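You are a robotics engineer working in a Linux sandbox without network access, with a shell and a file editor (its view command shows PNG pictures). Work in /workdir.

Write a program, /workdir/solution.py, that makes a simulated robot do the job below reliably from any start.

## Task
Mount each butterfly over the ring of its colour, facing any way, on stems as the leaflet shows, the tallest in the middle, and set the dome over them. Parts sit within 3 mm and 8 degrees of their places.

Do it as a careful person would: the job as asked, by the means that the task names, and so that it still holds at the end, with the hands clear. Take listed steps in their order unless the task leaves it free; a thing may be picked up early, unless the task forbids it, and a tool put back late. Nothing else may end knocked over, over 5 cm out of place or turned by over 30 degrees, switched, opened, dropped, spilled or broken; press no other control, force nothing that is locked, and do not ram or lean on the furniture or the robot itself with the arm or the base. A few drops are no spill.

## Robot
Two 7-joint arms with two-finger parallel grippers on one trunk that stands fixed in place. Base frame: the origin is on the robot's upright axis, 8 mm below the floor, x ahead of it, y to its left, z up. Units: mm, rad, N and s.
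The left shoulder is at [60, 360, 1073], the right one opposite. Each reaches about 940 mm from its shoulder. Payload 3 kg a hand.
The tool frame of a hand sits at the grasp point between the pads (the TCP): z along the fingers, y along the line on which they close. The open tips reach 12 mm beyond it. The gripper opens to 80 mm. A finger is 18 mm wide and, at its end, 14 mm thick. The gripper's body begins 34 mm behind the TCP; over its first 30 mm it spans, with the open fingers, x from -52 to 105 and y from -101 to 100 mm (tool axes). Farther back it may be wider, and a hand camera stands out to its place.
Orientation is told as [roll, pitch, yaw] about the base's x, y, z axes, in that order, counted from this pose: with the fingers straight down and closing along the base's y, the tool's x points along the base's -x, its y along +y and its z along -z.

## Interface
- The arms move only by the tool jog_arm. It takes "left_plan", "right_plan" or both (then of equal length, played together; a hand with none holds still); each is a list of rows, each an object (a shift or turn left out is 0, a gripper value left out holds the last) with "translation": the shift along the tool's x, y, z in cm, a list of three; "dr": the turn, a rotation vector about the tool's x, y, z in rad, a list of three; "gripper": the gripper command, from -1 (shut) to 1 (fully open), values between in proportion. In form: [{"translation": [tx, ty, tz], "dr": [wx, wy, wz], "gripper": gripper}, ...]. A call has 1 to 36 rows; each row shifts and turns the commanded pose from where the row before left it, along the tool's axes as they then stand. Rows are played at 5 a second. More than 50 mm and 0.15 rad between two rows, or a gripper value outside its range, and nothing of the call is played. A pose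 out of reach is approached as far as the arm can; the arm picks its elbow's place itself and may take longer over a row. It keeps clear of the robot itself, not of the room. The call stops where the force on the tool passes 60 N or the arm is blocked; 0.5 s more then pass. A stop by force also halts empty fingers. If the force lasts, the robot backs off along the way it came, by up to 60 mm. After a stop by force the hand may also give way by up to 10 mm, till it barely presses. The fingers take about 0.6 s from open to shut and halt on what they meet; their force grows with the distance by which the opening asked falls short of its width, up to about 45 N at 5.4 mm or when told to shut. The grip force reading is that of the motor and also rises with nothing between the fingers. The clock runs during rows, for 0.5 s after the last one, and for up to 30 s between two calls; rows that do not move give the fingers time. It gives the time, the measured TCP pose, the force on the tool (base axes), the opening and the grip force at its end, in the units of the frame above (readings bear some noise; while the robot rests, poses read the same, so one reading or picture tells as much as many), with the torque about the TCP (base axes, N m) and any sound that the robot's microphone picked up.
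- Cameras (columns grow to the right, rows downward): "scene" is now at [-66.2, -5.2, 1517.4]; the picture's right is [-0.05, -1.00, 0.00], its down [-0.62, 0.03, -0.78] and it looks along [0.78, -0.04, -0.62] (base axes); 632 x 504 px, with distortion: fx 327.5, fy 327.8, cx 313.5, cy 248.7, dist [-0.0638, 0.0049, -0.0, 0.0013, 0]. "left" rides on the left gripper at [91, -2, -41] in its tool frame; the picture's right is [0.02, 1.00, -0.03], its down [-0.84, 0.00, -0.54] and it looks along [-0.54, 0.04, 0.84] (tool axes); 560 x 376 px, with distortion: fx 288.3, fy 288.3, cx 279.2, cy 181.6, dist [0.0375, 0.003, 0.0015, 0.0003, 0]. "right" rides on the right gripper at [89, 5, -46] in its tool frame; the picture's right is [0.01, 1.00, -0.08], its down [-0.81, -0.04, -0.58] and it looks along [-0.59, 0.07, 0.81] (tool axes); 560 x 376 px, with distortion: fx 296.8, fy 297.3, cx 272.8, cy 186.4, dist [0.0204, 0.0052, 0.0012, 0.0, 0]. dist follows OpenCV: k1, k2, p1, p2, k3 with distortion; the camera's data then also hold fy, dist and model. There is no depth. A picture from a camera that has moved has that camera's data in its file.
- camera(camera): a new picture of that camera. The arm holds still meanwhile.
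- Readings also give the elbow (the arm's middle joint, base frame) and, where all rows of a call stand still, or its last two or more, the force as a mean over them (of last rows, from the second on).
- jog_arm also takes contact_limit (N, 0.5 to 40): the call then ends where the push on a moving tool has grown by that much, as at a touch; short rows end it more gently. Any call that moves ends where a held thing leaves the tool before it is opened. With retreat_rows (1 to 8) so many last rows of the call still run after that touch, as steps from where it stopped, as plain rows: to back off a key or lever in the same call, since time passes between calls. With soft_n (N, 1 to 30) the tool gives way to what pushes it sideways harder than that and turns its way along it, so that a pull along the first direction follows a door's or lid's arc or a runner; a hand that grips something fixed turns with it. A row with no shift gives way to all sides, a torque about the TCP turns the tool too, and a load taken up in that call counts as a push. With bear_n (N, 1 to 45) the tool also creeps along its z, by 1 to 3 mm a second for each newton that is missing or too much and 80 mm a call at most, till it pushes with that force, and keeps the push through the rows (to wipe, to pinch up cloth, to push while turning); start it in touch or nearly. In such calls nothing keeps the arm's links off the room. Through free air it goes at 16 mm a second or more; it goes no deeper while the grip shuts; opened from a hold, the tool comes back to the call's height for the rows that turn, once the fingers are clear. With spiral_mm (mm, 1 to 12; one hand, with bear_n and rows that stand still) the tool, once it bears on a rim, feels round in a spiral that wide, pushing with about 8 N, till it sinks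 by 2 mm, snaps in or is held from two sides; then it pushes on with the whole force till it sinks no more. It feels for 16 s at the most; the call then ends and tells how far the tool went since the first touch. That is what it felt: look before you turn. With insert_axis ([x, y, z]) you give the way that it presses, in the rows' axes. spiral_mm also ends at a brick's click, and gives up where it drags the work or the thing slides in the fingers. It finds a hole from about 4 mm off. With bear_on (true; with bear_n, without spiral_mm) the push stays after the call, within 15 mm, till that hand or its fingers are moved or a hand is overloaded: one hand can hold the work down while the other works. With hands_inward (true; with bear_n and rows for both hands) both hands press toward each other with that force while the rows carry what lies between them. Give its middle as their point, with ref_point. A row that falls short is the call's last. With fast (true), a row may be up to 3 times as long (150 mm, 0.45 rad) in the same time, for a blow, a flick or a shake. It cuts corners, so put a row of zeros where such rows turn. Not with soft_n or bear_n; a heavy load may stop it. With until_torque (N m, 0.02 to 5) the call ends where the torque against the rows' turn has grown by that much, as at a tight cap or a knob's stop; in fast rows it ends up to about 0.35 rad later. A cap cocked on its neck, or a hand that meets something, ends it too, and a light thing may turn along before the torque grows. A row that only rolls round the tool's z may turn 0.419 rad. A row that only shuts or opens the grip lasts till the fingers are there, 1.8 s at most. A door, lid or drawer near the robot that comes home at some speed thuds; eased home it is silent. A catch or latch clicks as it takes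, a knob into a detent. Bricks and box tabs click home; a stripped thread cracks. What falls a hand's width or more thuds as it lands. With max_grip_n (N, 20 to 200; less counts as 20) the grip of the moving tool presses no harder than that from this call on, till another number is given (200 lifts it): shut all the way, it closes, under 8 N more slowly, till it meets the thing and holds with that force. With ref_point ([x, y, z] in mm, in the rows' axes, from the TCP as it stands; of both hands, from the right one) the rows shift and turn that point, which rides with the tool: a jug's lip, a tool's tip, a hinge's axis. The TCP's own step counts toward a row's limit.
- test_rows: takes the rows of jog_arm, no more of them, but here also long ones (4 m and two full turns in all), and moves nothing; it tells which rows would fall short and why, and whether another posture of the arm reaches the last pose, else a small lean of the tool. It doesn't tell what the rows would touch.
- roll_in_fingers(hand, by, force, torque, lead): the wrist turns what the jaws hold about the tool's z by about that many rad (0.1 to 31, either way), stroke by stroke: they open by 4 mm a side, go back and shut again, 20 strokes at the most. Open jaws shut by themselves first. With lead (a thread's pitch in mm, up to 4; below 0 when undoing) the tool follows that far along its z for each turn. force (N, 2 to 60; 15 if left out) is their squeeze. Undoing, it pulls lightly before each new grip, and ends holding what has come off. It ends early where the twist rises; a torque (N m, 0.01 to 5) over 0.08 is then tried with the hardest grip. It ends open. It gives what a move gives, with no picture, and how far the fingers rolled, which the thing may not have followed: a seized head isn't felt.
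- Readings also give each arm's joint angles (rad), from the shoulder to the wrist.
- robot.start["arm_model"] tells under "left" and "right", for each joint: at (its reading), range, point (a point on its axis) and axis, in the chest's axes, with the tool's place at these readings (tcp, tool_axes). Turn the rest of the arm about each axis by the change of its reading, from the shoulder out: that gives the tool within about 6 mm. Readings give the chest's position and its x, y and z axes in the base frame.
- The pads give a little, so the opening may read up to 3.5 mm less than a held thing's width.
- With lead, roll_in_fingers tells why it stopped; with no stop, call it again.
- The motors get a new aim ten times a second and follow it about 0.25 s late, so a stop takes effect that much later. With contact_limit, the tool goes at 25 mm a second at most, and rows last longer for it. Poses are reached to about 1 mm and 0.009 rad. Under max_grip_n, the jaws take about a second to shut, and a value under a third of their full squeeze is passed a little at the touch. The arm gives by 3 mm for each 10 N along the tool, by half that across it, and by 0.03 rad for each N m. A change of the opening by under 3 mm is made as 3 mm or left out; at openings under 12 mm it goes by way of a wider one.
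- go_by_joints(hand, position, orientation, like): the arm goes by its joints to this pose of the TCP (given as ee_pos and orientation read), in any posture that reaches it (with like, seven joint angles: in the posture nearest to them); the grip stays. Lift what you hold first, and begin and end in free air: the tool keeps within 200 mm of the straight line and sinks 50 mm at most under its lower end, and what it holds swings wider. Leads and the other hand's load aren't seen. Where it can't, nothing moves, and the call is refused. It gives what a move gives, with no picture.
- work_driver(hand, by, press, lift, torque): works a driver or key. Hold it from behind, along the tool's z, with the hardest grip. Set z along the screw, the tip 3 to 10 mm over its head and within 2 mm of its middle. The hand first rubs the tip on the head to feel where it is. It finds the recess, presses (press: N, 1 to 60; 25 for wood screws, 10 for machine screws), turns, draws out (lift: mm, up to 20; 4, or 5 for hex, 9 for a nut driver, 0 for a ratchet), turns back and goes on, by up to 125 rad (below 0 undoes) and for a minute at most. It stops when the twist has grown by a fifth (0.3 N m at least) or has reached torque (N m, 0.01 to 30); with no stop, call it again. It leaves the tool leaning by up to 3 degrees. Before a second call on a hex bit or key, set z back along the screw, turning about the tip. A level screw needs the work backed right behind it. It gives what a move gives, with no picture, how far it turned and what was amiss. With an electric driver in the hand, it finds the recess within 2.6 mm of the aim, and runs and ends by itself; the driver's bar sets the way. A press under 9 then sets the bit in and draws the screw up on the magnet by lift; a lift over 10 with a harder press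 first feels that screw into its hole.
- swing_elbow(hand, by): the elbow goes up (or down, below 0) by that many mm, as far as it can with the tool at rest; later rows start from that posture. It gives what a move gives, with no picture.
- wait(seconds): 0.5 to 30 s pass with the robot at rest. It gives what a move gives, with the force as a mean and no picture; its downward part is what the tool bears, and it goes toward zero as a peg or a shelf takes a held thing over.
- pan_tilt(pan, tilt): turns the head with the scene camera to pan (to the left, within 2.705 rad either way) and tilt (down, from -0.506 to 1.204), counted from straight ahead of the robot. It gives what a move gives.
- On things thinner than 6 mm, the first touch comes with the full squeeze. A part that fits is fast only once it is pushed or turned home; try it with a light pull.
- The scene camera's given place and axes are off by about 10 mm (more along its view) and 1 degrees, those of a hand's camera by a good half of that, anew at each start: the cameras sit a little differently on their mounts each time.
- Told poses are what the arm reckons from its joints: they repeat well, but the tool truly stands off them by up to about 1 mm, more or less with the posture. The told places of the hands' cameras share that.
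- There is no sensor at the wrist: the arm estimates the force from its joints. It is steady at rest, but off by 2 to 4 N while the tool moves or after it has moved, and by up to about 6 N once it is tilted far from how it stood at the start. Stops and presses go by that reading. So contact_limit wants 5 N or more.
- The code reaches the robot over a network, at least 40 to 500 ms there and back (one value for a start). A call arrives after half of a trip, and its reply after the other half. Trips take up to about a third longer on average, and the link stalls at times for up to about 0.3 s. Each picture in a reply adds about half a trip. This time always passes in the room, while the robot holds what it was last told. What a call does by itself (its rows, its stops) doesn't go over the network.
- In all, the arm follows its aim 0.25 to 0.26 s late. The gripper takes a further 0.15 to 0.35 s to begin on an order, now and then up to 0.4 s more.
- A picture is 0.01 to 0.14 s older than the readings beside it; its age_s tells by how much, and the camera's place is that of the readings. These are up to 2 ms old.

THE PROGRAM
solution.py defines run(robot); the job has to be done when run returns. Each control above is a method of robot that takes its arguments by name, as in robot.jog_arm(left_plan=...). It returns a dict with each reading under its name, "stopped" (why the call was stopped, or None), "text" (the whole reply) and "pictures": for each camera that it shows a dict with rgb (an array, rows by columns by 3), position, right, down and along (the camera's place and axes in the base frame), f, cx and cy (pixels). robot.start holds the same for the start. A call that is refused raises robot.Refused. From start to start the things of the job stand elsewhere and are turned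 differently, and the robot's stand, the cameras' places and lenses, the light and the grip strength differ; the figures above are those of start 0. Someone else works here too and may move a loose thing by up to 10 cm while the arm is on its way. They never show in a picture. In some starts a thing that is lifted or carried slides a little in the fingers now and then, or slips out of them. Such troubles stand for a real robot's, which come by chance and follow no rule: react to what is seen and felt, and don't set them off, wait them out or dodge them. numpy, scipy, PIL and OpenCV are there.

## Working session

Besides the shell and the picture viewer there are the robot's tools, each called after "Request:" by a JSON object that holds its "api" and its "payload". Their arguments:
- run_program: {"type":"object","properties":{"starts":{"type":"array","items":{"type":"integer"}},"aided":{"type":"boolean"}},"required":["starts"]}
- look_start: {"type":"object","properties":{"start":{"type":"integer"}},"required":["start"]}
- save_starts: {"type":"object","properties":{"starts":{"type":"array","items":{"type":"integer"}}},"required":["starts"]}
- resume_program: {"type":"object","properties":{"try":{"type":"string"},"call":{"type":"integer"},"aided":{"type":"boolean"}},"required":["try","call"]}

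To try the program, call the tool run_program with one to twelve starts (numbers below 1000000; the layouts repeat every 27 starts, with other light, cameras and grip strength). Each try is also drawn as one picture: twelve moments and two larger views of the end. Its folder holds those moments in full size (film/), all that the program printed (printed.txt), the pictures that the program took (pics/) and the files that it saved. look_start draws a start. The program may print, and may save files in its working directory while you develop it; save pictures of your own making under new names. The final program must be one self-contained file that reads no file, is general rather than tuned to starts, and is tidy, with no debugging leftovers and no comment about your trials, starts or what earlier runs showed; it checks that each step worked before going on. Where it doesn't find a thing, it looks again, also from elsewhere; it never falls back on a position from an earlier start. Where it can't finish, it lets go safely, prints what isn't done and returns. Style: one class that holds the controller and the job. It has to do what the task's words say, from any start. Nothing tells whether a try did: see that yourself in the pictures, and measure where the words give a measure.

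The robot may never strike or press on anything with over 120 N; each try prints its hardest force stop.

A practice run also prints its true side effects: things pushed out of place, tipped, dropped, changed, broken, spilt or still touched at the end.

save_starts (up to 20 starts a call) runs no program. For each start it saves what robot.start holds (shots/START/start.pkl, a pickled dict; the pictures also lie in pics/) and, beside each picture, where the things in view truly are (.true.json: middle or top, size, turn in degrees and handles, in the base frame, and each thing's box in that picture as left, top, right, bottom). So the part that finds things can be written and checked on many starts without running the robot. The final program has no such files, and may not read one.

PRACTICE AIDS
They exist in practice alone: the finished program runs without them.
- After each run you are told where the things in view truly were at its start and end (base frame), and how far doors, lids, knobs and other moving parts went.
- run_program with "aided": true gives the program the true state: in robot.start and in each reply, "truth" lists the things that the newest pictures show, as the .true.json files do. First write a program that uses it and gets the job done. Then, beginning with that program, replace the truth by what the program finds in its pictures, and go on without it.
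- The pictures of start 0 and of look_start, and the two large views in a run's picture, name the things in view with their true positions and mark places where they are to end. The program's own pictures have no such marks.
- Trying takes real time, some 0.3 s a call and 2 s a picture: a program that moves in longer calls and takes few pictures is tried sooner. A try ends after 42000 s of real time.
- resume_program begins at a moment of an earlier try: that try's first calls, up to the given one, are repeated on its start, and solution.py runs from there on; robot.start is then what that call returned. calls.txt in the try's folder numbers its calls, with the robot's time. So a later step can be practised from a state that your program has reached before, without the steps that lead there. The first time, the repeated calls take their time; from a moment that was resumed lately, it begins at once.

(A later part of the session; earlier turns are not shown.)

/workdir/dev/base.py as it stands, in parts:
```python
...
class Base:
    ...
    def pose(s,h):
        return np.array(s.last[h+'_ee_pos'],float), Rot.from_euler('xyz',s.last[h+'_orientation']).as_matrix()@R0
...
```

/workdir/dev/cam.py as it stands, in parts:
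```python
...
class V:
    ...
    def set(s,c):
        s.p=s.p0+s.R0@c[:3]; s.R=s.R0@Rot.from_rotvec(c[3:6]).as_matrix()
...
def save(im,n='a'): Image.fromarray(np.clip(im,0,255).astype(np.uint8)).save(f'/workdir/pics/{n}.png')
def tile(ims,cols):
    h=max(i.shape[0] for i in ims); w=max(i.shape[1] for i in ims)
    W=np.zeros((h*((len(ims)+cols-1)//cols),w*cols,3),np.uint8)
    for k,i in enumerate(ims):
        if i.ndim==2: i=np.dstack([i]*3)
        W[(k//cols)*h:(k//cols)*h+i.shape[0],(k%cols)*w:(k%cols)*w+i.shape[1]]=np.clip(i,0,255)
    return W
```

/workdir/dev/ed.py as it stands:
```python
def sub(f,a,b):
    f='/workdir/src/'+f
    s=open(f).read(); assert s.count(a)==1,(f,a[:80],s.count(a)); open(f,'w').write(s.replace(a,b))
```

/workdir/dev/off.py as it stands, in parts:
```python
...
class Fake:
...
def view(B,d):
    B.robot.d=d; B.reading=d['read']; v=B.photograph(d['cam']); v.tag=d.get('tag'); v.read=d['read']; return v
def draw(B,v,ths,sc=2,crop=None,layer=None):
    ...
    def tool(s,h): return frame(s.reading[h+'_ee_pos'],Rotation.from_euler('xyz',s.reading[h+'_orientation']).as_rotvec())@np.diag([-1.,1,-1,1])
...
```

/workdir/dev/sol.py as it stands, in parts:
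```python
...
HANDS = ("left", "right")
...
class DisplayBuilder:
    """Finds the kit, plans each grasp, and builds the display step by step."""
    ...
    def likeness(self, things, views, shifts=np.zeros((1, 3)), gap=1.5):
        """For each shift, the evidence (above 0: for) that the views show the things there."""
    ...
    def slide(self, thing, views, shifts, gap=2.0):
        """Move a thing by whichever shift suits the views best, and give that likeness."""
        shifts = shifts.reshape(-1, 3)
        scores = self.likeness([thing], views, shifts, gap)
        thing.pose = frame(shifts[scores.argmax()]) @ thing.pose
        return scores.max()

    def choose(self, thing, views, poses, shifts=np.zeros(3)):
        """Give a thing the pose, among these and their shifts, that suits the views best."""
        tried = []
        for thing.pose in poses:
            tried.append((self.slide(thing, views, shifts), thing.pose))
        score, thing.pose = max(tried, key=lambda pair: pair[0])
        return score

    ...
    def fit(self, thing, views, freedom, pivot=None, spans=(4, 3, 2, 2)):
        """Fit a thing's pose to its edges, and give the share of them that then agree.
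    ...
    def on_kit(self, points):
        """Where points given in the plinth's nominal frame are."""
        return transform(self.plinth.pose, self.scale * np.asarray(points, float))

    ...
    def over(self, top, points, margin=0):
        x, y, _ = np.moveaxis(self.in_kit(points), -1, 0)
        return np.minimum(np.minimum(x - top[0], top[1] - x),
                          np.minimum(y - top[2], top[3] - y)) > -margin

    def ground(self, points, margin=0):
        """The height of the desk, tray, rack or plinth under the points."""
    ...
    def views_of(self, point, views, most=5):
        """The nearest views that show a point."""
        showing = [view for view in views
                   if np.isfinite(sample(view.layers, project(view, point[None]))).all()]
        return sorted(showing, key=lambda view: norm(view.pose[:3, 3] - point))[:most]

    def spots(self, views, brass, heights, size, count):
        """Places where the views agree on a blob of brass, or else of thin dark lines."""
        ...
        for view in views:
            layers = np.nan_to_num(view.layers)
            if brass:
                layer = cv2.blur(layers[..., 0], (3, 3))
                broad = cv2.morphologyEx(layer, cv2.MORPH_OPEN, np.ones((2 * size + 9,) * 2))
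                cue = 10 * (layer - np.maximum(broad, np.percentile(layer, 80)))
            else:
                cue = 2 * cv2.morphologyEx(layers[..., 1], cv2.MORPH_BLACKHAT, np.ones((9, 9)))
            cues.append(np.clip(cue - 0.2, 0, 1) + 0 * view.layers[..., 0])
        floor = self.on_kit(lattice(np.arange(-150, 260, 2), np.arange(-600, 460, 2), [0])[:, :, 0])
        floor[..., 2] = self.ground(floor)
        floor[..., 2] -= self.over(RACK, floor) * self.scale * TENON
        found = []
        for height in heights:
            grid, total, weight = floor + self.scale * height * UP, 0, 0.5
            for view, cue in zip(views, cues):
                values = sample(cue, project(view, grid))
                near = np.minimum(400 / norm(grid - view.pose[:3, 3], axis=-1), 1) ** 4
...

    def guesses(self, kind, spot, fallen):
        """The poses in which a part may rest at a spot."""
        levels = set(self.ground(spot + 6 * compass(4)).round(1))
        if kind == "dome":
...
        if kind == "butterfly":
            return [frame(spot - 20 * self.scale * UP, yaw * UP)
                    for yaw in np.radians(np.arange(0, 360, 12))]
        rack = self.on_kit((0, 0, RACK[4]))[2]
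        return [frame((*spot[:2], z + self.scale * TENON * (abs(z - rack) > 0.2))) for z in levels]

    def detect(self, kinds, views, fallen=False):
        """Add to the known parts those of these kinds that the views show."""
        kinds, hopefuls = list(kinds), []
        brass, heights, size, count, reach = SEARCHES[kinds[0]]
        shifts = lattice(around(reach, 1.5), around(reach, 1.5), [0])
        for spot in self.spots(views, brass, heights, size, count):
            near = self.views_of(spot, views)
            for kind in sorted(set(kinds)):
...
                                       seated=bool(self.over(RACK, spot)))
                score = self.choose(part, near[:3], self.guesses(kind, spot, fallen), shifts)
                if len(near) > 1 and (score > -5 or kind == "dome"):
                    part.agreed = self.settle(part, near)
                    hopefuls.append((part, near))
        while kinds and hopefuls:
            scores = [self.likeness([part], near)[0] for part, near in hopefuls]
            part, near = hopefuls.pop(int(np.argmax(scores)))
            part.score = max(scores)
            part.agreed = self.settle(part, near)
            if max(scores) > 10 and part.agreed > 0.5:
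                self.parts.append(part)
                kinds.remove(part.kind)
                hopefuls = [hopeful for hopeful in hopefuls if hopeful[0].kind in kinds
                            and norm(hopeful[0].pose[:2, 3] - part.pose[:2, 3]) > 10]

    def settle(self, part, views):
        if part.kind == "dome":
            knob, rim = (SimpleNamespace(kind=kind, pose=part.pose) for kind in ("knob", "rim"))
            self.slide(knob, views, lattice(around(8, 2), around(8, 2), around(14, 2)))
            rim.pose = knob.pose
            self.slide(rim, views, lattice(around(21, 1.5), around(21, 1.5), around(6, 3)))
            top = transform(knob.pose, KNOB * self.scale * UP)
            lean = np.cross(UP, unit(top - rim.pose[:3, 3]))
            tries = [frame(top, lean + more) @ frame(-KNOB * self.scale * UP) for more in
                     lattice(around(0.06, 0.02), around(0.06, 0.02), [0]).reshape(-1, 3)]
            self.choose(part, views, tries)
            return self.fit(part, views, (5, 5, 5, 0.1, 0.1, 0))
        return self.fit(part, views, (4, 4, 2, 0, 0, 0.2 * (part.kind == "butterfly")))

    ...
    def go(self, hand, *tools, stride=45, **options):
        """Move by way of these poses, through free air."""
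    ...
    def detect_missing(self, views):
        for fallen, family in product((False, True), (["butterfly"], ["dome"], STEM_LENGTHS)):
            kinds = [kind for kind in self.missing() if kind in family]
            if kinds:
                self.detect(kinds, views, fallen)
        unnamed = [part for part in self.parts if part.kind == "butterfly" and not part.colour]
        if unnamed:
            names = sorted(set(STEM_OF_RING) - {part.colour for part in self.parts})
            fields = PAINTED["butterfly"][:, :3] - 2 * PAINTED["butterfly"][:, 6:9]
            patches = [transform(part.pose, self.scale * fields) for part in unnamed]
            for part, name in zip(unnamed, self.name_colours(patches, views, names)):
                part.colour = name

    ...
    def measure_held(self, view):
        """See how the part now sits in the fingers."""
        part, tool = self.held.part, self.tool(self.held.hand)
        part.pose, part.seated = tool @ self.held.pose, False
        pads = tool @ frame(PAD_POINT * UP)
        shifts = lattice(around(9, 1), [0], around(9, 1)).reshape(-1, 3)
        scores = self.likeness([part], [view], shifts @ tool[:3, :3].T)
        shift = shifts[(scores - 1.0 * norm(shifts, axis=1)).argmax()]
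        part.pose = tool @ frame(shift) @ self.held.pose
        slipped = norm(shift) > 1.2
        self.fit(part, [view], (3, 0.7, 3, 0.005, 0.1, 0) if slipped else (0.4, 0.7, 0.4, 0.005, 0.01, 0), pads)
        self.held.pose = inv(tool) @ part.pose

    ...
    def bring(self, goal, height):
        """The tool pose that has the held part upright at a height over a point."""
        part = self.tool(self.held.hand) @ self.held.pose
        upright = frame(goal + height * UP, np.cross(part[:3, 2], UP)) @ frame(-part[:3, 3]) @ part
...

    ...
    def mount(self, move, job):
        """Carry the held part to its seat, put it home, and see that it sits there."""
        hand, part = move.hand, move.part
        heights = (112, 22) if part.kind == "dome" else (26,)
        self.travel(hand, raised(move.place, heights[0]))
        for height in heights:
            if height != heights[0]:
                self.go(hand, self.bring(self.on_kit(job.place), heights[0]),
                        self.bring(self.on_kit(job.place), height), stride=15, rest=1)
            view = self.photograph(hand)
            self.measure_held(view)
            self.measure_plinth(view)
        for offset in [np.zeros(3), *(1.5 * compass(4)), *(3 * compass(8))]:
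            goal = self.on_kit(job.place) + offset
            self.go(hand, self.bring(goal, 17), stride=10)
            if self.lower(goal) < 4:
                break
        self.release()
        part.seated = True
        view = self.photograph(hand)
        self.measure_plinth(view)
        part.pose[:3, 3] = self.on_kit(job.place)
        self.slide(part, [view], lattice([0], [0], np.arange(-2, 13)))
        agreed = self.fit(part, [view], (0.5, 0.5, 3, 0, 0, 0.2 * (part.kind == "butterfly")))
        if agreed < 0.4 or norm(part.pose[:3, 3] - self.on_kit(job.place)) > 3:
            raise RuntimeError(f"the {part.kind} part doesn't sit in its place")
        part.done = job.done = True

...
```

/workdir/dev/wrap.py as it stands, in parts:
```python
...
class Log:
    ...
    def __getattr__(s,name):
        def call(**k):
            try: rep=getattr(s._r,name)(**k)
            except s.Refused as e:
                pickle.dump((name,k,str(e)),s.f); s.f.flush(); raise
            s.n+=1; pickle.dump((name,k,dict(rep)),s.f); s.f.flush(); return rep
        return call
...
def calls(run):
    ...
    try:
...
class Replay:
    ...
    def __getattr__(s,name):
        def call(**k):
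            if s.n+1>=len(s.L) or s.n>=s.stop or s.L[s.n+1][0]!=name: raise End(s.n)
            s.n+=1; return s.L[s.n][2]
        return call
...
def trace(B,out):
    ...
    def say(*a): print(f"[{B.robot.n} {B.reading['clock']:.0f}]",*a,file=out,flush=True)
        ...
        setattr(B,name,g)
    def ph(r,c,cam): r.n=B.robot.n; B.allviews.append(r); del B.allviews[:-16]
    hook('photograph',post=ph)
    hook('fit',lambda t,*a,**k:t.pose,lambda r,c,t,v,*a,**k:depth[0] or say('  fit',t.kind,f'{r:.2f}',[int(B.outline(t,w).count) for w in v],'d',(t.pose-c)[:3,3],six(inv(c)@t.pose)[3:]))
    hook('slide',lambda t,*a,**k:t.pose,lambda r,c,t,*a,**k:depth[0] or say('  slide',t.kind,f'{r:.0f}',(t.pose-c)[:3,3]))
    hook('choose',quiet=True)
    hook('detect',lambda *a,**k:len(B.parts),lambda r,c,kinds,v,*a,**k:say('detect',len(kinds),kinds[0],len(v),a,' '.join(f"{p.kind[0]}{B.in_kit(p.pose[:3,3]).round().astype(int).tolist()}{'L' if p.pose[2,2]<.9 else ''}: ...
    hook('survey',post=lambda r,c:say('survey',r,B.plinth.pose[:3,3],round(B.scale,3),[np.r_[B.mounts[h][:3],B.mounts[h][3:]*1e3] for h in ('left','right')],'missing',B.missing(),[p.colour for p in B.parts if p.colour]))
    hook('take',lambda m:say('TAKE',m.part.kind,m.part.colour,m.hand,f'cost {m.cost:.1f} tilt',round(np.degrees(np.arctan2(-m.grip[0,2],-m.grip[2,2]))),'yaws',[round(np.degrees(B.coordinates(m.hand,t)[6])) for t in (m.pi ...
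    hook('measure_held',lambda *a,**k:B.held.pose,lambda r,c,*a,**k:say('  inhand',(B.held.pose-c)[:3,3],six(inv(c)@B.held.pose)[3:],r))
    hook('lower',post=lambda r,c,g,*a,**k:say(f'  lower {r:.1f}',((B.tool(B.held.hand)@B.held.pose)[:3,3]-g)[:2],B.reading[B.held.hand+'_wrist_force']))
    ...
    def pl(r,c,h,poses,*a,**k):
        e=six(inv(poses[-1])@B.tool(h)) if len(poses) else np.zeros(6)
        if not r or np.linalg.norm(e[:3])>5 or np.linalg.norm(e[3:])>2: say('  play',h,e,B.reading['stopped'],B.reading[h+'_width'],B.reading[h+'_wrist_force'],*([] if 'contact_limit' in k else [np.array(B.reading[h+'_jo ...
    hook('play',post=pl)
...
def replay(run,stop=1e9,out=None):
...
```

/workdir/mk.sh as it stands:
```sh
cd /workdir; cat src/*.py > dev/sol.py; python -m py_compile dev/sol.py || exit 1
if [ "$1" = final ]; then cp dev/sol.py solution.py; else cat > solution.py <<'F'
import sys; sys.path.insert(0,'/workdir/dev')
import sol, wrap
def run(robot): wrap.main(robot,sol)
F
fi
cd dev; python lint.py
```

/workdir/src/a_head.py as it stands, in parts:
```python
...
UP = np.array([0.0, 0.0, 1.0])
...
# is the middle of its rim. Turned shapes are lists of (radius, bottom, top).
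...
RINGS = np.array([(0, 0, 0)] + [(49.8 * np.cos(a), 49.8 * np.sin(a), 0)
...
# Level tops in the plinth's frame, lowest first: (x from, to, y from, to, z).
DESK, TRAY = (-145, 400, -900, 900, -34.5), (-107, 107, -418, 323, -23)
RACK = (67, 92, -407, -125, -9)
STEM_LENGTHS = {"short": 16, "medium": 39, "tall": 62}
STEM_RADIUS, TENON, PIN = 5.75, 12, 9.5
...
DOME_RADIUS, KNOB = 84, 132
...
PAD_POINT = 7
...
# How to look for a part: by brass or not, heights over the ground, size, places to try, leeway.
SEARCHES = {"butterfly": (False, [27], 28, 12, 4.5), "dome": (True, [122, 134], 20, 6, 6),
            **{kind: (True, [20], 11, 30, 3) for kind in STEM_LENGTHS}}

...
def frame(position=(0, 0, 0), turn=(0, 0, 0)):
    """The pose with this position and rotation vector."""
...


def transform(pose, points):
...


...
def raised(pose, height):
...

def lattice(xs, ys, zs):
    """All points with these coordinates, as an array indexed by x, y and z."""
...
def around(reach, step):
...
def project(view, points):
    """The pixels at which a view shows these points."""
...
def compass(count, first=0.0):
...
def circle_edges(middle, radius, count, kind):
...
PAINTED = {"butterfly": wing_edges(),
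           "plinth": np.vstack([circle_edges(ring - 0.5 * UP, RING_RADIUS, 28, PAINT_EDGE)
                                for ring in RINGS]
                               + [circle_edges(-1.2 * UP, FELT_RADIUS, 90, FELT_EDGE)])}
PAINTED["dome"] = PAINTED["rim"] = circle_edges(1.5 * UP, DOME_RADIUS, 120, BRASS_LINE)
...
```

```bash
cd /workdir; cut -c1-330 runs/013_start21/trace.txt | head -90; echo; cut -c1-330 runs/013_start22/trace.txt | head -70
```

```text
[5 14]   fit plinth 0.94 [286] d [ 1.4  0.5 -2.4] [0.  0.  0.1]
[15 31] detect 7 butterfly 6 () b[4, -187, -15]:160 b[-69, -148, -15]:151 b[-69, -225, -15]:124 b[4, -264, -14]:111 b[-69, -303, -14]:86 b[4, -342, -14]:51
[26 55] detect 1 butterfly 11 () b[-69, -382, -15]:165
[26 55] detect 1 dome 11 (False,) d[4, 257, -22]:367
[26 55] detect 7 tall 11 (False,) m[78, -264, -9]:194 t[84, -410, -10]:175 m[78, -222, -9]:162 m[78, -306, -9]:155 s[108, -180, -11]:115 s[114, -309, -23]:75 s[-125, -352, -22]:65
[26 55] survey ['blue', 'green', 'white', 'purple', 'orange', 'red', 'yellow'] [657.5 165.4 864.3] 0.996 [array([ -1.9,  -1.1,  -4.9, -10.6,  14.4,   0.3]), array([-0.3,  0.6, -3.5, -3.8, -4.2, -2.2])] missing [] ['green', 'red', 'blue', 'purple', 'orange', 'yellow', 'white']
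[26 55] TAKE medium None left cost 0.4 tilt -5 yaws [-40, -10] [  78.3 -222.5   -8.7]
[29 70]   slide medium 39 [0. 1. 0.]
[31 71]   fit medium 0.88 [68, 73] d [-0.2 -0.3 -0.3] [0. 0. 0.]
[33 75]   held w 10.7 [0.  0.  0.2]
[35 78]   fit medium 0.68 [53] d [0.1 0.1 0.2] [ 0. -0.  0.]
[35 78]   inhand [-1.1  0.1 -0.2] [ 0. -0.  0.] None
[35 78]   slide plinth 126 [0. 0. 0.]
[35 78]   fit plinth 0.97 [215] d [ 0.3  0.3 -0.1] [ 0.  0. -0.]
[37 83]   lower -0.5 [-0.  -0.2] [-0.4, -0.2, 1.2]
[40 86]   slide plinth 123 [0. 0. 0.]
[40 86]   fit plinth 0.97 [209] d [ 0.1 -0.  -0. ] [ 0.  0. -0.]
[40 86]   slide medium 41 [ 0.  0. -2.]
[40 86]   fit medium 0.74 [74] d [-0.1 -0.4  1.1] [-0.  0.  0.]
[40 86]   DONE medium stem in the green ring [-0.1 -0.4 -0.9]
[40 86] TAKE medium None right cost 0.3 tilt 0 yaws [40, 40] [  78.  -264.6   -9. ]
[43 95]   slide medium 40 [-1.  0.  0.]
[45 97]   fit medium 0.78 [70, 72] d [ 0.8 -0.1  0.5] [0. 0. 0.]
[47 100]   held w 10.5 [-0.4  0.  -0.3]
[49 103]   fit medium 0.50 [38] d [0.4 0.5 0.3] [-0.  -0.5 -0. ]
[49 103]   inhand [-0.6  0.1 -0.3] [-0.  -0.5 -0. ] None
[49 103]   slide plinth 123 [0. 0. 0.]
[49 103]   fit plinth 0.95 [210] d [ 0.2  0.1 -0.1] [ 0.  0. -0.]
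[51 107]   lower -0.4 [-0.2  0.3] [1.1, -0.5, 3.2]
[54 110]   slide plinth 133 [0. 0. 0.]
[54 110]   fit plinth 0.95 [228] d [ 0.1  0.  -0.2] [ 0.  0. -0.]
[54 110]   slide medium 22 [0. 0. 1.]
[54 110]   fit medium 0.63 [75] d [-0.7  0.2 -0.6] [-0. -0. -0.]
[54 110]   DONE medium stem in the red ring [-0.7  0.2  0.4]
[54 110] TAKE medium None right cost 0.1 tilt -5 yaws [30, 40] [  77.8 -306.6   -8.2]
[56 113]   slide medium 32 [-1.  0.  0.]
[58 115]   fit medium 0.73 [61, 73] d [1.3 0.  0.2] [0. 0. 0.]
[60 118]   held w 10.5 [-0.2 -0.  -0.2]
[62 121]   fit medium 0.60 [38] d [ 1.3  1.5 -2.5] [ 0.  -2.3  0. ]
[62 121]   inhand [-5.7  0.3  2.7] [ 0.  -2.3  0. ] None
[62 121]   slide plinth 132 [ 0. -1.  0.]
[62 121]   fit plinth 0.96 [223] d [0.4 0.4 0.2] [ 0.   0.  -0.1]
[64 125]   play right [ -1.2  -0.3 -11.6  -0.    0.    0. ] stopped in row 7 (right hand): the force on the tool changed by as much as was asked; the commanded pose now lies on the row's line, as far along as the tool got 10.4 [2.0, 0.4, 1.8]
[64 125]   lower 10.5 [0.6 0.2] [2.0, 0.4, 1.8]
[66 128]   play right [ -0.3   0.2 -11.8   0.   -0.1   0.1] stopped in row 8 (right hand): the force on the tool changed by as much as was asked; the commanded pose now lies on the row's line, as far along as the tool got 10.7 [1.8, 1.1, 0.9]
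[66 128]   lower 10.6 [-0.2  0.1] [1.8, 1.1, 0.9]
[68 131]   play right [ -1.1  -0.4 -11.9   0.2  -0.5  -0.1] stopped in row 7 (right hand): the force on the tool changed by as much as was asked; the commanded pose now lies on the row's line, as far along as the tool got 10.7 [1.4, 0.8, 1.8]
[68 131]   lower 10.8 [1.  0.1] [1.4, 0.8, 1.8]
[70 134]   play right [ -1.3   0.4 -11.7  -0.   -0.    0. ] stopped in row 7 (right hand): the force on the tool changed by as much as was asked; the commanded pose now lies on the row's line, as far along as the tool got 10.7 [0.9, -0.2, 1.5]
[70 134]   lower 10.5 [0.3 0.8] [0.9, -0.2, 1.5]
[72 137]   play right [ -1.8  -0.2 -11.7   0.   -0.1   0. ] stopped in row 7 (right hand): the force on the tool changed by as much as was asked; the commanded pose now lies on the row's line, as far along as the tool got 10.7 [0.8, 0.6, 1.1]
[72 137]   lower 10.6 [1.1 0.7] [0.8, 0.6, 1.1]
[74 140]   play right [ -1.5  -0.  -11.5   0.   -0.   -0. ] stopped in row 7 (right hand): the force on the tool changed by as much as was asked; the commanded pose now lies on the row's line, as far along as the tool got 10.7 [1.3, 0.0, 1.0]
[74 140]   lower 10.4 [0.7 0.6] [1.3, 0.0, 1.0]
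[76 143]   play right [ -0.6   0.1 -11.5  -0.1   0.1   0. ] stopped in row 8 (right hand): the force on the tool changed by as much as was asked; the commanded pose now lies on the row's line, as far along as the tool got 10.7 [1.4, -0.7, 2.8]
[76 143]   lower 10.3 [-0.1  0.1] [1.4, -0.7, 2.8]
[78 146]   play right [ -1.   -0.2 -11.5  -0.    0.   -0. ] stopped in row 8 (right hand): the force on the tool changed by as much as was asked; the commanded pose now lies on the row's line, as far along as the tool got 10.7 [1.9, 0.3, 1.9]
[78 146]   lower 10.4 [0.5 0.1] [1.9, 0.3, 1.9]
[80 149]   play right [ -1.4  -0.1 -11.6  -0.   -0.   -0.1] stopped in row 8 (right hand): the force on the tool changed by as much as was asked; the commanded pose now lies on the row's line, as far along as the tool got 10.7 [1.4, 0.1, 0.2]
[80 149]   lower 10.5 [0.7 0.5] [1.4, 0.1, 0.2]
[82 152]   play right [ -0.9  -0.2 -11.6   0.   -0.    0. ] stopped in row 7 (right hand): the force on the tool changed by as much as was asked; the commanded pose now lies on the row's line, as far along as the tool got 10.7 [2.0, 0.5, 1.7]
[82 152]   lower 10.4 [0.5 0. ] [2.0, 0.5, 1.7]
[84 155]   play right [ -0.6   0.1 -11.7  -0.    0.1  -0.1] stopped in row 7 (right hand): the force on the tool changed by as much as was asked; the commanded pose now lies on the row's line, as far along as the tool got 10.7 [1.8, 0.7, 1.9]
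[84 155]   lower 10.5 [-0.2  0.1] [1.8, 0.7, 1.9]
[86 159]   play right [ -1.1   0.4 -11.4   0.1   0.1  -0.1] stopped in row 8 (right hand): the force on the tool changed by as much as was asked; the commanded pose now lies on the row's line, as far along as the tool got 10.7 [1.4, 0.9, 2.2]
[86 159]   lower 10.3 [0.1 0.6] [1.4, 0.9, 2.2]
[88 162]   play right [ -1.2   1.  -11.7  -0.   -0.1  -0.1] stopped in row 8 (right hand): the force on the tool changed by as much as was asked; the commanded pose now lies on the row's line, as far along as the tool got 10.7 [1.6, 0.8, 0.0]
[88 162]   lower 10.5 [-0.1  1.2] [1.6, 0.8, 0.0]
[91 165]   slide plinth 139 [0. 0. 0.]
[91 165]   fit plinth 0.96 [238] d [-0.2  0.2 -0.2] [0. 0. 0.]
[91 165]   slide medium -14 [ 0.  0. -2.]
[91 165]   fit medium 0.29 [75] d [ 0.2 -0.2  0.8] [ 0. -0. -0.]
[91 165] !! mount RuntimeError("the medium part doesn't sit in its place")
[96 178] detect 1 medium 2 (False,) 
[96 178] detect 1 medium 2 (True,) 
[98 183] detect 1 medium 3 (False,) 
[98 183] detect 1 medium 3 (True,) 
[103 195] detect 1 medium 2 (False,) 
[103 195] detect 1 medium 2 (True,) 
[105 200] detect 1 medium 3 (False,) 
[105 200] detect 1 medium 3 (True,) 
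[109 207] detect 1 medium 2 (False,) 
[109 207] detect 1 medium 2 (True,) 
[111 212] detect 1 medium 3 (False,) 
[111 212] detect 1 medium 3 (True,) 
[116 224] detect 1 medium 2 (False,) 
[116 224] detect 1 medium 2 (True,) 
[118 229] detect 1 medium 3 (False,) m[-70, -144, -7]:10
[118 229] TAKE medium None left cost 1.1 tilt 0 yaws [-30, -20] [ -69.6 -143.7   -7.4]
[120 235]   slide medium 7 [-3.  1.  0.]

[5 14]   fit plinth 0.98 [286] d [-0.9 -0.6  2.1] [0.  0.  1.6]
[15 32] detect 7 butterfly 6 () b[5, -265, -15]:245 b[-69, -304, -15]:244 b[4, -343, -15]:235 b[4, -187, -15]:225 b[-69, -226, -15]:191 b[-69, -148, -15]:194 b[-69, -382, -15]:146
[26 54] detect 1 dome 11 (False,) d[-46, 287, -24]:280
[26 54] detect 7 tall 11 (False,) t[78, -223, -9]:260 m[79, -391, -9]:212 m[78, -265, -9]:176 s[-9, -140, -11]:156 m[78, -307, -9]:159 s[-108, -441, -22]:136 s[125, -272, -24]:98
[26 54] survey ['blue', 'green', 'white', 'purple', 'orange', 'red', 'yellow'] [705.6  -5.5 864.6] 1.038 [array([ -1.6,   4.3,  12.1,   4.4, -14.2,   7.8]), array([-1.3,  0.6, -7.9,  0.6, -4.4,  1.7])] missing [] ['white', 'yellow', 'green', 'purple', 'blue', 'red', 'orange']
[26 54] TAKE medium None right cost 0.4 tilt -5 yaws [-10, 30] [  78.6 -391.2   -9. ]
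[29 66]   slide medium 43 [0. 0. 0.]
[31 68]   fit medium 0.87 [72, 72] d [-0.3  0.3  0.4] [0. 0. 0.]
[33 71]   held w 11.0 [-0.4 -0.   0.7]
[35 75]   fit medium 0.80 [48] d [ 0.3  0.4 -0.3] [-0.2 -0.4 -0. ]
[35 75]   inhand [-1.4  0.2  1.3] [-0.2 -0.4 -0. ] None
[35 75]   slide plinth 96 [0. 0. 0.]
[35 75]   fit plinth 0.97 [160] d [ 0.4  0.2 -0. ] [ 0.  0. -0.]
[37 78]   lower -2.2 [-0.4  0. ] [0.9, -0.1, 0.0]
[40 81]   slide plinth 99 [0. 0. 0.]
[40 81]   fit plinth 0.97 [165] d [-0.1 -0.  -0.1] [0. 0. 0.]
[40 81]   slide medium 39 [ 0.  0. -2.]
[40 81]   fit medium 0.74 [73] d [ 0.3  0.3 -0.9] [-0.  0. -0.]
[40 81]   DONE medium stem in the green ring [ 0.3  0.3 -2.9]
[40 81] TAKE medium None right cost 0.1 tilt 0 yaws [40, 30] [  78.1 -307.3   -8.9]
[42 84]   slide medium 42 [0. 0. 0.]
[44 85]   fit medium 0.76 [70, 73] d [ 0.5  0.1 -0.3] [0. 0. 0.]
[46 88]   held w 11.0 [ 0.1 -0.   0.8]
[48 92]   fit medium 0.52 [49] d [ 0.3  0.3 -0.1] [ 0.  -0.5 -0. ]
[48 92]   inhand [-0.4  0.1  0.1] [ 0.  -0.5 -0. ] None
[48 92]   slide plinth 117 [0. 0. 0.]
[48 92]   fit plinth 0.97 [196] d [ 0.1  0.5 -0. ] [0.  0.  0.1]
[50 95]   lower -0.1 [ 0.7 -0.3] [0.7, -0.1, -0.3]
[53 98]   slide plinth 142 [ 0. -1.  0.]
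[53 98]   fit plinth 0.98 [237] d [-0.   0.7 -0.3] [ 0.  0. -0.]
[53 98]   slide medium 26 [ 0.  0. -2.]
[53 98]   fit medium 0.73 [74] d [ 0.2 -0.4 -1.4] [-0.  0.  0.]
[53 98] !! mount RuntimeError("the medium part doesn't sit in its place")
[57 103] detect 1 medium 2 (False,) 
[57 103] detect 1 medium 2 (True,) 
[59 108] detect 1 medium 3 (False,) m[0, -50, 8]:37
[59 108] TAKE medium None right cost 0.0 tilt 0 yaws [30, 30] [  0.2 -50.2   8. ]
[61 116]   slide medium 11 [-5.  0.  0.]
[63 118]   fit medium 0.28 [85, 86] d [ 1.9  0.2 -2.9] [0. 0. 0.]
[63 118] !! close_in RuntimeError("the medium part doesn't show as it should")
[67 123] detect 1 medium 2 (False,) 
[67 123] detect 1 medium 2 (True,) 
[69 128] detect 1 medium 3 (False,) 
[69 128] detect 1 medium 3 (True,) 
[73 134] detect 1 medium 2 (False,) 
[73 134] detect 1 medium 2 (True,) 
[75 138] detect 1 medium 3 (False,) m[78, -266, -9]:2
[75 138] TAKE medium None right cost 2.3 tilt 0 yaws [40, 30] [  77.9 -265.5   -8.6]
[77 147]   slide medium 1 [-6. -1.  0.]
[79 149]   fit medium 0.00 [28, 28] d [ 1.4 -2.4  0. ] [0. 0. 0.]
[79 149] !! close_in RuntimeError("the medium part doesn't show as it should")
[83 154] detect 1 medium 2 (False,) 
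[83 154] detect 1 medium 2 (True,) 
[85 159] detect 1 medium 3 (False,) 
[85 159] detect 1 medium 3 (True,) 
[89 165] detect 1 medium 2 (False,) 
[89 165] detect 1 medium 2 (True,) 
[91 169] detect 1 medium 3 (False,) 
[91 169] detect 1 medium 3 (True,) 
[95 175] detect 1 medium 2 (False,) 
[95 175] detect 1 medium 2 (True,) 
[97 180] detect 1 medium 3 (False,) 
[97 180] detect 1 medium 3 (True,) 
[102 191] detect 1 medium 2 (False,) 
[102 191] detect 1 medium 2 (True,) 
[104 196] detect 1 medium 3 (False,) m[123, -274, -21]:11
[104 196] TAKE medium None right cost 0.4 tilt -5 yaws [40, 30] [  78.1 -266.3   -9. ]
[107 208]   slide medium 32 [0. 1. 0.]
[109 209]   fit medium 0.74 [72, 73] d [0.2 0.  0.4] [0. 0. 0.]
[111 212]   held w 11.0 [-0.1 -0.   0. ]
```

```bash
cd /workdir/dev; cat > t15.py <<'E'
from off import *
import wrap
ims=[]
for run,n in (('013_start21',35),('013_start21',62),('013_start22',35),('013_start22',48)):
    B=wrap.replay(run,n); v=B.allviews[-1]
    ims+=[draw(B,v,[B.held.part,B.plinth],1),draw(B,v,[B.held.part],3,376),draw(B,v,[B.held.part],3,376,1)]
save(tile([np.hstack(ims[i:i+3]) for i in range(0,12,3)],1))
E
python -W ignore t15.py; cat > t16.py <<'E'
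from off import *
import wrap
L=wrap.calls(sys.argv[1]); B=DisplayBuilder(wrap.Replay(sys.argv[1])); cmd={h:B.tool(h) for h in HANDS}
for n,(name,k,r) in enumerate(L[1:int(sys.argv[3])],1):
    if name!='jog_arm': continue
    h='left' if 'left_plan' in k else 'right'; B.reading=r; c0=cmd[h]
    for row in k[h+'_plan']: cmd[h]=cmd[h]@frame(np.array(row['translation'])*10,row['dr'])
    T=B.tool(h)
    if n>=int(sys.argv[2]): print(n,h[0],len(k[h+'_plan']),'move',(cmd[h]-c0)[:3,3],'err',(T-cmd[h])[:3,3],(Rotation.from_matrix(T[:3,:3]@cmd[h][:3,:3].T).as_rotvec()*1000).round(),'STOP' if r['stopped'] else '')
E
python t16.py 013_start21 27 76
```

```text
replay ended 35
replay ended 62
replay ended 35
replay ended 48
27 r 16 move [-328.4 -442.    94.8] err [-0.  -0.2 -0.9] [0. 2. 3.] 
28 l 21 move [ 473.5 -613.  -212.1] err [ 0.5  0.5 -0.1] [ 4. -4.  0.] 
30 l 4 move [-37.2 -42.6 -40.5] err [ 0.9  0.4 -0.3] [-4.  0.  3.] 
32 l 3 move [ -0.4   0.1 -35.4] err [ 0.6  0.2 -0.1] [-3. -2.  1.] 
33 l 1 move [0. 0. 0.] err [ 0.5 -0.  -0.1] [-3. -2. -1.] 
34 l 12 move [-35.9 245.4  35.6] err [ 0.8 -0.1 -0.1] [-3. -0. -1.] 
36 l 2 move [ -0.9   0.6 -10.1] err [0.6 0.3 0.1] [-2.  3. -1.] 
37 l 10 move [  0.3  -0.4 -18.4] err [0.6 0.  0.8] [-2.  3. -1.] 
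38 l 1 move [0. 0. 0.] err [ 0.6 -0.1  0.8] [-2.  3. -1.] 
39 l 5 move [-0.1 -0.1 45. ] err [ 0.5 -0.1  0.3] [-2.  3. -1.] 
41 l 17 move [-399.7  409.   237.6] err [-0.3  0.1  0.2] [ 0. -1. -5.] 
42 r 19 move [ 401.7  545.  -215. ] err [-0.7  0.6 -0.9] [-2. -1. -3.] 
44 r 4 move [ 33.8 -42.2 -41.2] err [-0.1  0.3 -0.3] [-1.  1.  2.] 
46 r 3 move [  0.1   0.  -35. ] err [-0.2 -0.2 -0.6] [1. 2. 6.] 
47 r 1 move [0. 0. 0.] err [-0.2 -0.3 -0.6] [1. 2. 6.] 
48 r 12 move [-77.  214.9  34.4] err [-0.7  0.5 -0.5] [-1. -0.  8.] 
50 r 1 move [-1.1 -1.8 -9.4] err [-0.3 -0.  -0. ] [ 1. -1. -2.] 
51 r 10 move [ -0.5   0.4 -18.6] err [-0.5  0.3  0.8] [ 1. -1. -1.] 
52 r 1 move [0. 0. 0.] err [-0.5  0.2 -0.7] [ 1. -1. -1.] 
53 r 5 move [ 0.   0.1 45. ] err [-0.6 -0.4 -0.7] [ 1. -1. -1.] 
55 r 8 move [  51.4 -207.2   24.4] err [-0.1 -0.4 -0.3] [ 4. -1.  7.] 
57 r 4 move [ 25.4 -48.  -40.5] err [-0.2  0.1 -0.6] [-3. -4.  4.] 
59 r 3 move [  1.6  -0.1 -34.6] err [-0.6  0.5 -0.5] [-0. -4.  3.] 
60 r 1 move [0. 0. 0.] err [-0.3 -0.  -0.9] [-0. -4.  3.] 
61 r 13 move [-120.3  330.    34.7] err [-0.9 -0.2 -0.9] [ 2.  2. -2.] 
63 r 1 move [-3.6 -4.1 -7.1] err [-0.9 -0.1 -0.6] [ 1. -4. -0.] 
64 r 10 move [ -0.2  -0.1 -18.6] err [-0.2  0.1 11.1] [ 1. -4. -0.] STOP
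65 r 1 move [ 1.1 -0.2  6.6] err [-0.5 -0.3 10.8] [-1.  2.  0.] 
66 r 10 move [  0.5   0.5 -17.9] err [-0.8 -0.3 22.6] [-0.  1. -1.] STOP
67 r 1 move [-1.5  1.4  6.4] err [-0.8  0.2 22.1] [-1.  6. -1.] 
68 r 10 move [  0.2  -0.4 -17.6] err [-0.2  0.2 34. ] [ 1. -3. -0.] STOP
69 r 1 move [-2.3 -1.6  6.3] err [-0.9 -0.6 33.1] [-2.  3.  0.] 
70 r 9 move [  0.9   0.9 -17.3] err [-0.6  0.2 44.8] [-2.  3.  0.] STOP
71 r 1 move [ 0.9 -2.4  6.5] err [-1.6 -0.1 44.2] [-2.  0. -0.] 
72 r 9 move [  0.9   0.4 -17.6] err [-0.5  0.5 55.9] [-1. -0. -0.] STOP
73 r 1 move [2.1 0.8 6.5] err [-1.7 -0.4 55.4] [-2. -3. -0.] 
74 r 10 move [  1.    0.9 -17.7] err [-0.9  0.2 66.9] [-2. -3. -0.] STOP
75 r 1 move [-1.5  1.5  6.7] err [-1.  -0.  67.9] [-1.  0. -2.] 
```

View /workdir/pics/a.png

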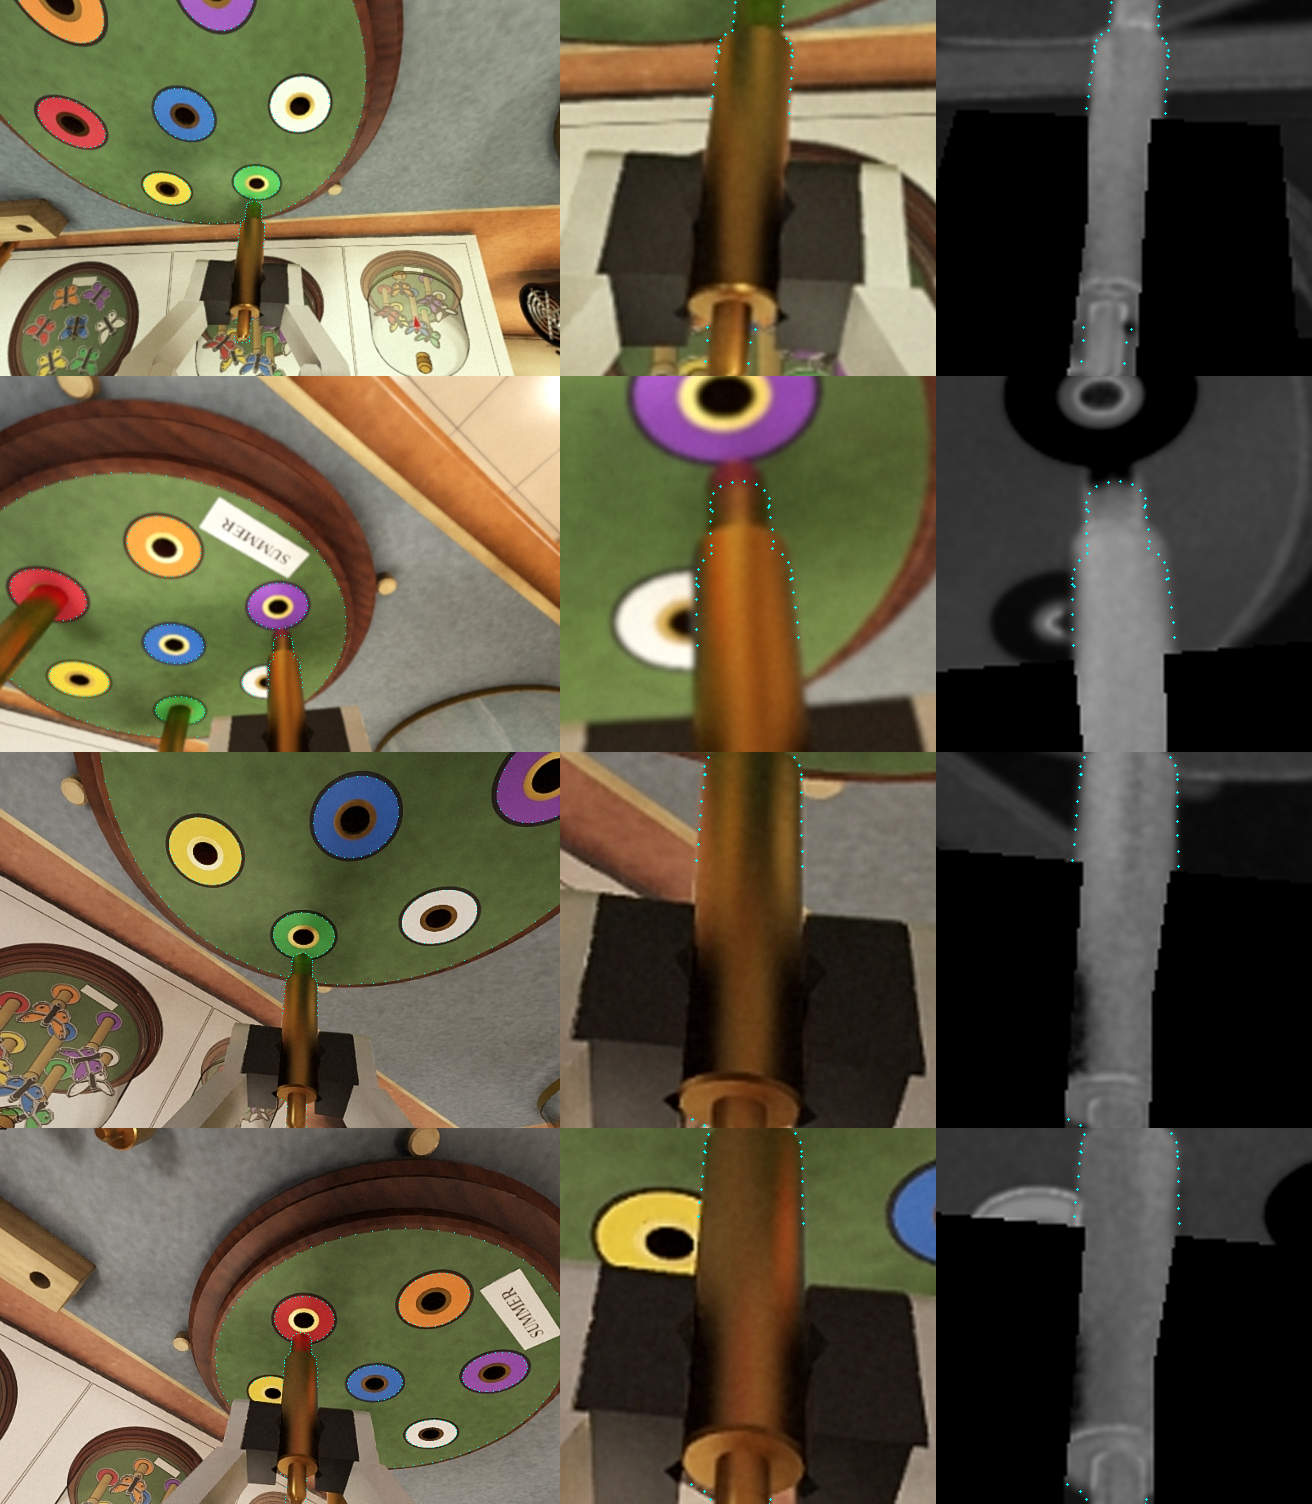

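```bash
cd /workdir/dev; cp sol.py sol013.py; python - <<'E'
from ed import sub
sub('a_head.py','PLINTH_RADIUS, PLINTH_HEIGHT, FELT_RADIUS, RING_RADIUS, DOME_STEP = 94, 23, 76.3, 12.3, 8','PLINTH_RADIUS, FELT_RADIUS, RING_RADIUS, DOME_STEP = 94, 76.3, 12.3, 7')
sub('a_head.py','-34.5), (-107, 107, -418, 323, -23)','-33.3), (-107, 107, -416, 323, -21.7)')
sub('a_head.py','(67, 92, -407, -125, -9)','(66, 91, -405, -124, -7.8)')
sub('a_head.py','ring - 0.5 * UP','ring + 0.7 * UP')
sub('a_head.py','circle_edges(-1.2 * UP,','circle_edges(0,')
sub('a_head.py','''SEARCHES = {"butterfly": (False, [27], 28, 12, 4.5), "dome": (True, [122, 134], 20, 6, 6),
            **{kind: (True, [20], 11, 30, 3) for kind in STEM_LENGTHS}}''','''SEARCHES = {("butterfly", False): (False, [25], 28, 12, (4.5, 4.5, 0)),
            ("butterfly", True): (False, [12], 28, 4, (9, 9, 0)),
            ("dome", False): (True, [122, 134], 20, 4, (6, 6, 0)),
            **{(kind, False): (True, [20], 11, 20, (3, 3, 0)) for kind in STEM_LENGTHS},
            **{(kind, True): (True, [6], 11, 8, (0, 3, length / 2 + 3))
               for kind, length in STEM_LENGTHS.items()}}
BUTTERFLY_FALLS = [(0, 0.98, 0), (0, -0.98, 0), (1.05, 0, 0), (-1.05, 0, 0), (0, np.pi, 0)]''')
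sub('c_see.py','self.slide(thing, views, shifts), thing.pose)','self.slide(thing, views, shifts @ thing.pose[:3, :3].T), thing.pose)')
sub('c_see.py','among these and their shifts, that','among these shifted along their axes, that')
sub('d_find.py','''            cues.append(np.clip(cue - 0.2, 0, 1) + 0 * view.layers[..., 0])
''','''            cue = np.clip(cue - 0.2, 0, 1) + 0 * view.layers[..., 0]
            for balls in (self.balls(part) for part in self.parts if part.kind != "dome"):
                depths = np.maximum(transform(inv(view.pose), balls[:, :3])[:, 2], 50)
                for pixel, radius in zip(project(view, balls[:, :3]).astype(int).tolist(),
                                         (balls[:, 3] + 2) * view.focal[0] / depths):
                    cv2.circle(cue, pixel, round(radius), np.nan, -1)
            cues.append(cue)
''')
s=open('/workdir/src/d_find.py').read()
a=s.index('    def guesses'); b=s.index('    def settle')
s=s[:a]+'''    def guesses(self, kind, spot, fallen):
        """The poses in which a part may rest at a spot."""
        levels = sorted(set(self.ground(spot + 6 * compass(4)).round(1)))
        turns = [frame(turn=yaw * UP) for yaw in np.radians(np.arange(0, 360, 10))]
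        if kind == "dome":
            return [frame(spot - KNOB * self.scale * UP)]
        if kind == "butterfly":
            return [frame(spot) @ turn @ frame(turn=fall) @ frame(-18 * self.scale * UP)
                    for fall in (BUTTERFLY_FALLS if fallen else [(0, 0, 0)]) for turn in turns]
        if fallen:
            lying = frame(turn=(0, np.pi / 2, 0)) @ frame(-STEM_LENGTHS[kind] / 2 * UP)
            return [frame((*spot[:2], z + STEM_RADIUS)) @ turn @ lying
                    for z in levels for turn in turns]
        rack = self.on_kit((0, 0, RACK[4]))[2]
        return [frame((*spot[:2], z + self.scale * TENON * (abs(z - rack) > 0.2))) for z in levels]

    def detect(self, kinds, views, fallen=False):
        """Add to the known parts those of these kinds that the views show."""
        kinds, hopefuls = list(kinds), []
        brass, heights, size, count, leeway = SEARCHES[kinds[0], fallen]
        for spot in self.spots(views, brass, heights, size, count):
            near = self.views_of(spot, views)
            for kind in sorted(set(kinds)) if len(near) > 1 else ():
                part = SimpleNamespace(kind=kind, colour=None, done=False,
                                       seated=not fallen and bool(self.over(RACK, spot)))
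                shifts = lattice(*(around(reach, 1.5) for reach in SEARCHES[kind, fallen][-1]))
                score = self.choose(part, near[:3], self.guesses(kind, spot, fallen), shifts)
                if score > -5 or kind == "dome":
                    self.settle(part, near)
                    hopefuls.append((part, near))
        while kinds and hopefuls:
            scores = [self.likeness([part], near)[0] for part, near in hopefuls]
            part, near = hopefuls.pop(int(np.argmax(scores)))
            if max(scores) > 30 and self.settle(part, near) > (0.4 if part.kind == "dome" else 0.55):
                self.parts.append(part)
                kinds.remove(part.kind)
                hopefuls = [hopeful for hopeful in hopefuls if hopeful[0].kind in kinds
                            and norm(hopeful[0].pose[:2, 3] - part.pose[:2, 3]) > 10]

'''+s[b:]
open('/workdir/src/d_find.py','w').write(s)
sub('d_find.py','''        return self.fit(part, views, (4, 4, 2, 0, 0, 0.2 * (part.kind == "butterfly")))''','''        lean = 0.15 * (part.pose[2, 2] < 0.99)
        return self.fit(part, views, (4, 4, 4, lean, lean, 0.2 * (part.kind == "butterfly")))''')
sub('g_job.py','            if kinds:\n','            if kinds and (kinds[0], fallen) in SEARCHES:\n')
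s=open('/workdir/src/g_job.py').read()
a=s.index('        pads = tool @ frame(PAD'); b=s.index('        self.held.pose = inv(tool) @ part.pose')
s=s[:a]+'''        pads = tool @ frame(PAD_POINT * UP)
        shifts = np.arange(0, -20, -0.5)[:, None] * UP
        scores = self.likeness([part], [view], shifts)
        if scores.max() > scores[0] + 6:
            part.pose = frame(shifts[scores.argmax()]) @ part.pose
        self.fit(part, [view], (0.2, 0.7, 0.2, 0.005, 0.05 if part.kind == "dome" else 0.004, 0), pads)
'''+s[b:]
open('/workdir/src/g_job.py','w').write(s)
sub('g_job.py','else (26,)','else (62,)')
sub('g_job.py','''            self.go(hand, self.bring(goal, 17), stride=10)''','''            self.go(hand, self.bring(goal, 17), stride=15)''')
sub('g_job.py','''self.on_kit(job.place)) > 3:''','''self.on_kit(job.place)) > 4:''')
sub('../dev/wrap.py','''def ph(r,c,cam): r.n=B.robot.n; B.allviews.append(r); del B.allviews[:-16]''','''def ph(r,c,cam):
        r.n=B.robot.n; B.allviews.append(r); del B.allviews[:-16]
        T=getattr(B.robot,'last',{}).get('truth') or []
        if isinstance(T,dict): T=T.get('things',[])
        B.truth=T=[t for t in T if 'centre' in t]
        if B.held and T:
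            k=B.held.part.kind; mid={'short':6.7,'medium':18.2,'tall':29.7,'butterfly':11.7,'dome':72}[k]*B.scale; P=B.tool(cam)@B.held.pose; p=P[:3,3]+mid*P[:3,2]
            C=[t for t in T if k in t['name'] and 'plinth' not in t['name']]
            if C: t=min(C,key=lambda t:np.linalg.norm(t['centre']-p)); say('  TRUE-est (tool axes)',(t['centre']-p)@B.tool(cam)[:3,:3],'tilt',t.get('tilt'))''')
sub('../dev/wrap.py','s.n+=1; pickle.dump((name,k,dict(rep))','s.n+=1; s.last=rep; pickle.dump((name,k,dict(rep))')
sub('../dev/wrap.py','s.n+=1; return s.L[s.n][2]','s.n+=1; s.last=s.L[s.n][2]; return s.last')
sub('../dev/wrap.py',"B.reading['stopped'],B.reading[h+'_width']","str(B.reading['stopped'])[:75],B.reading[h+'_width']")
E
sh ../mk.sh; cat >> off.py <<'E'
import wrap,importlib,os
def again(run,n,mod=None):
    "state after call n of a run (replayed by the version that made it), as the current class"
    m=importlib.import_module(mod or 'sol'+run[:3]); A=m.DisplayBuilder(wrap.Replay(run,n)); wrap.trace(A,open(os.devnull,'w'))
    try: A.run()
    except wrap.End as e:
        if e.args[0]!=n: print('diverged at',e)
    B=DisplayBuilder(A.robot); B.__dict__.update({k:v for k,v in A.__dict__.items() if not isinstance(v,types.FunctionType)}); return B
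E
cat > t17.py <<'E'
from off import *
ims=[]
for run,n in (('013_start21',98),):
    B=again(run,n); B.plinth.pose=raised(B.plinth.pose,-1.2); V=B.allviews[-3:]; t=time.time()
    k=len(B.parts); B.detect_missing(V); print([(p.kind,transform(p.pose,18*UP),p.pose[:3,2],B.likeness([p],V)) for p in B.parts[k:]],time.time()-t)
    ims+=[draw(B,v,B.parts[k:],1) for v in V]
save(tile(ims,3))
E
python -W ignore t17.py
```

```text
1110 lines; long: [56, 407, 593, 921, 988, 1093]
the medium part doesn't sit in its place
[('medium', array([630.9, 216.6, 869.5]), array([ 0.6,  0.8, -0. ]), array([130.2]))] 1.5176396369934082
```

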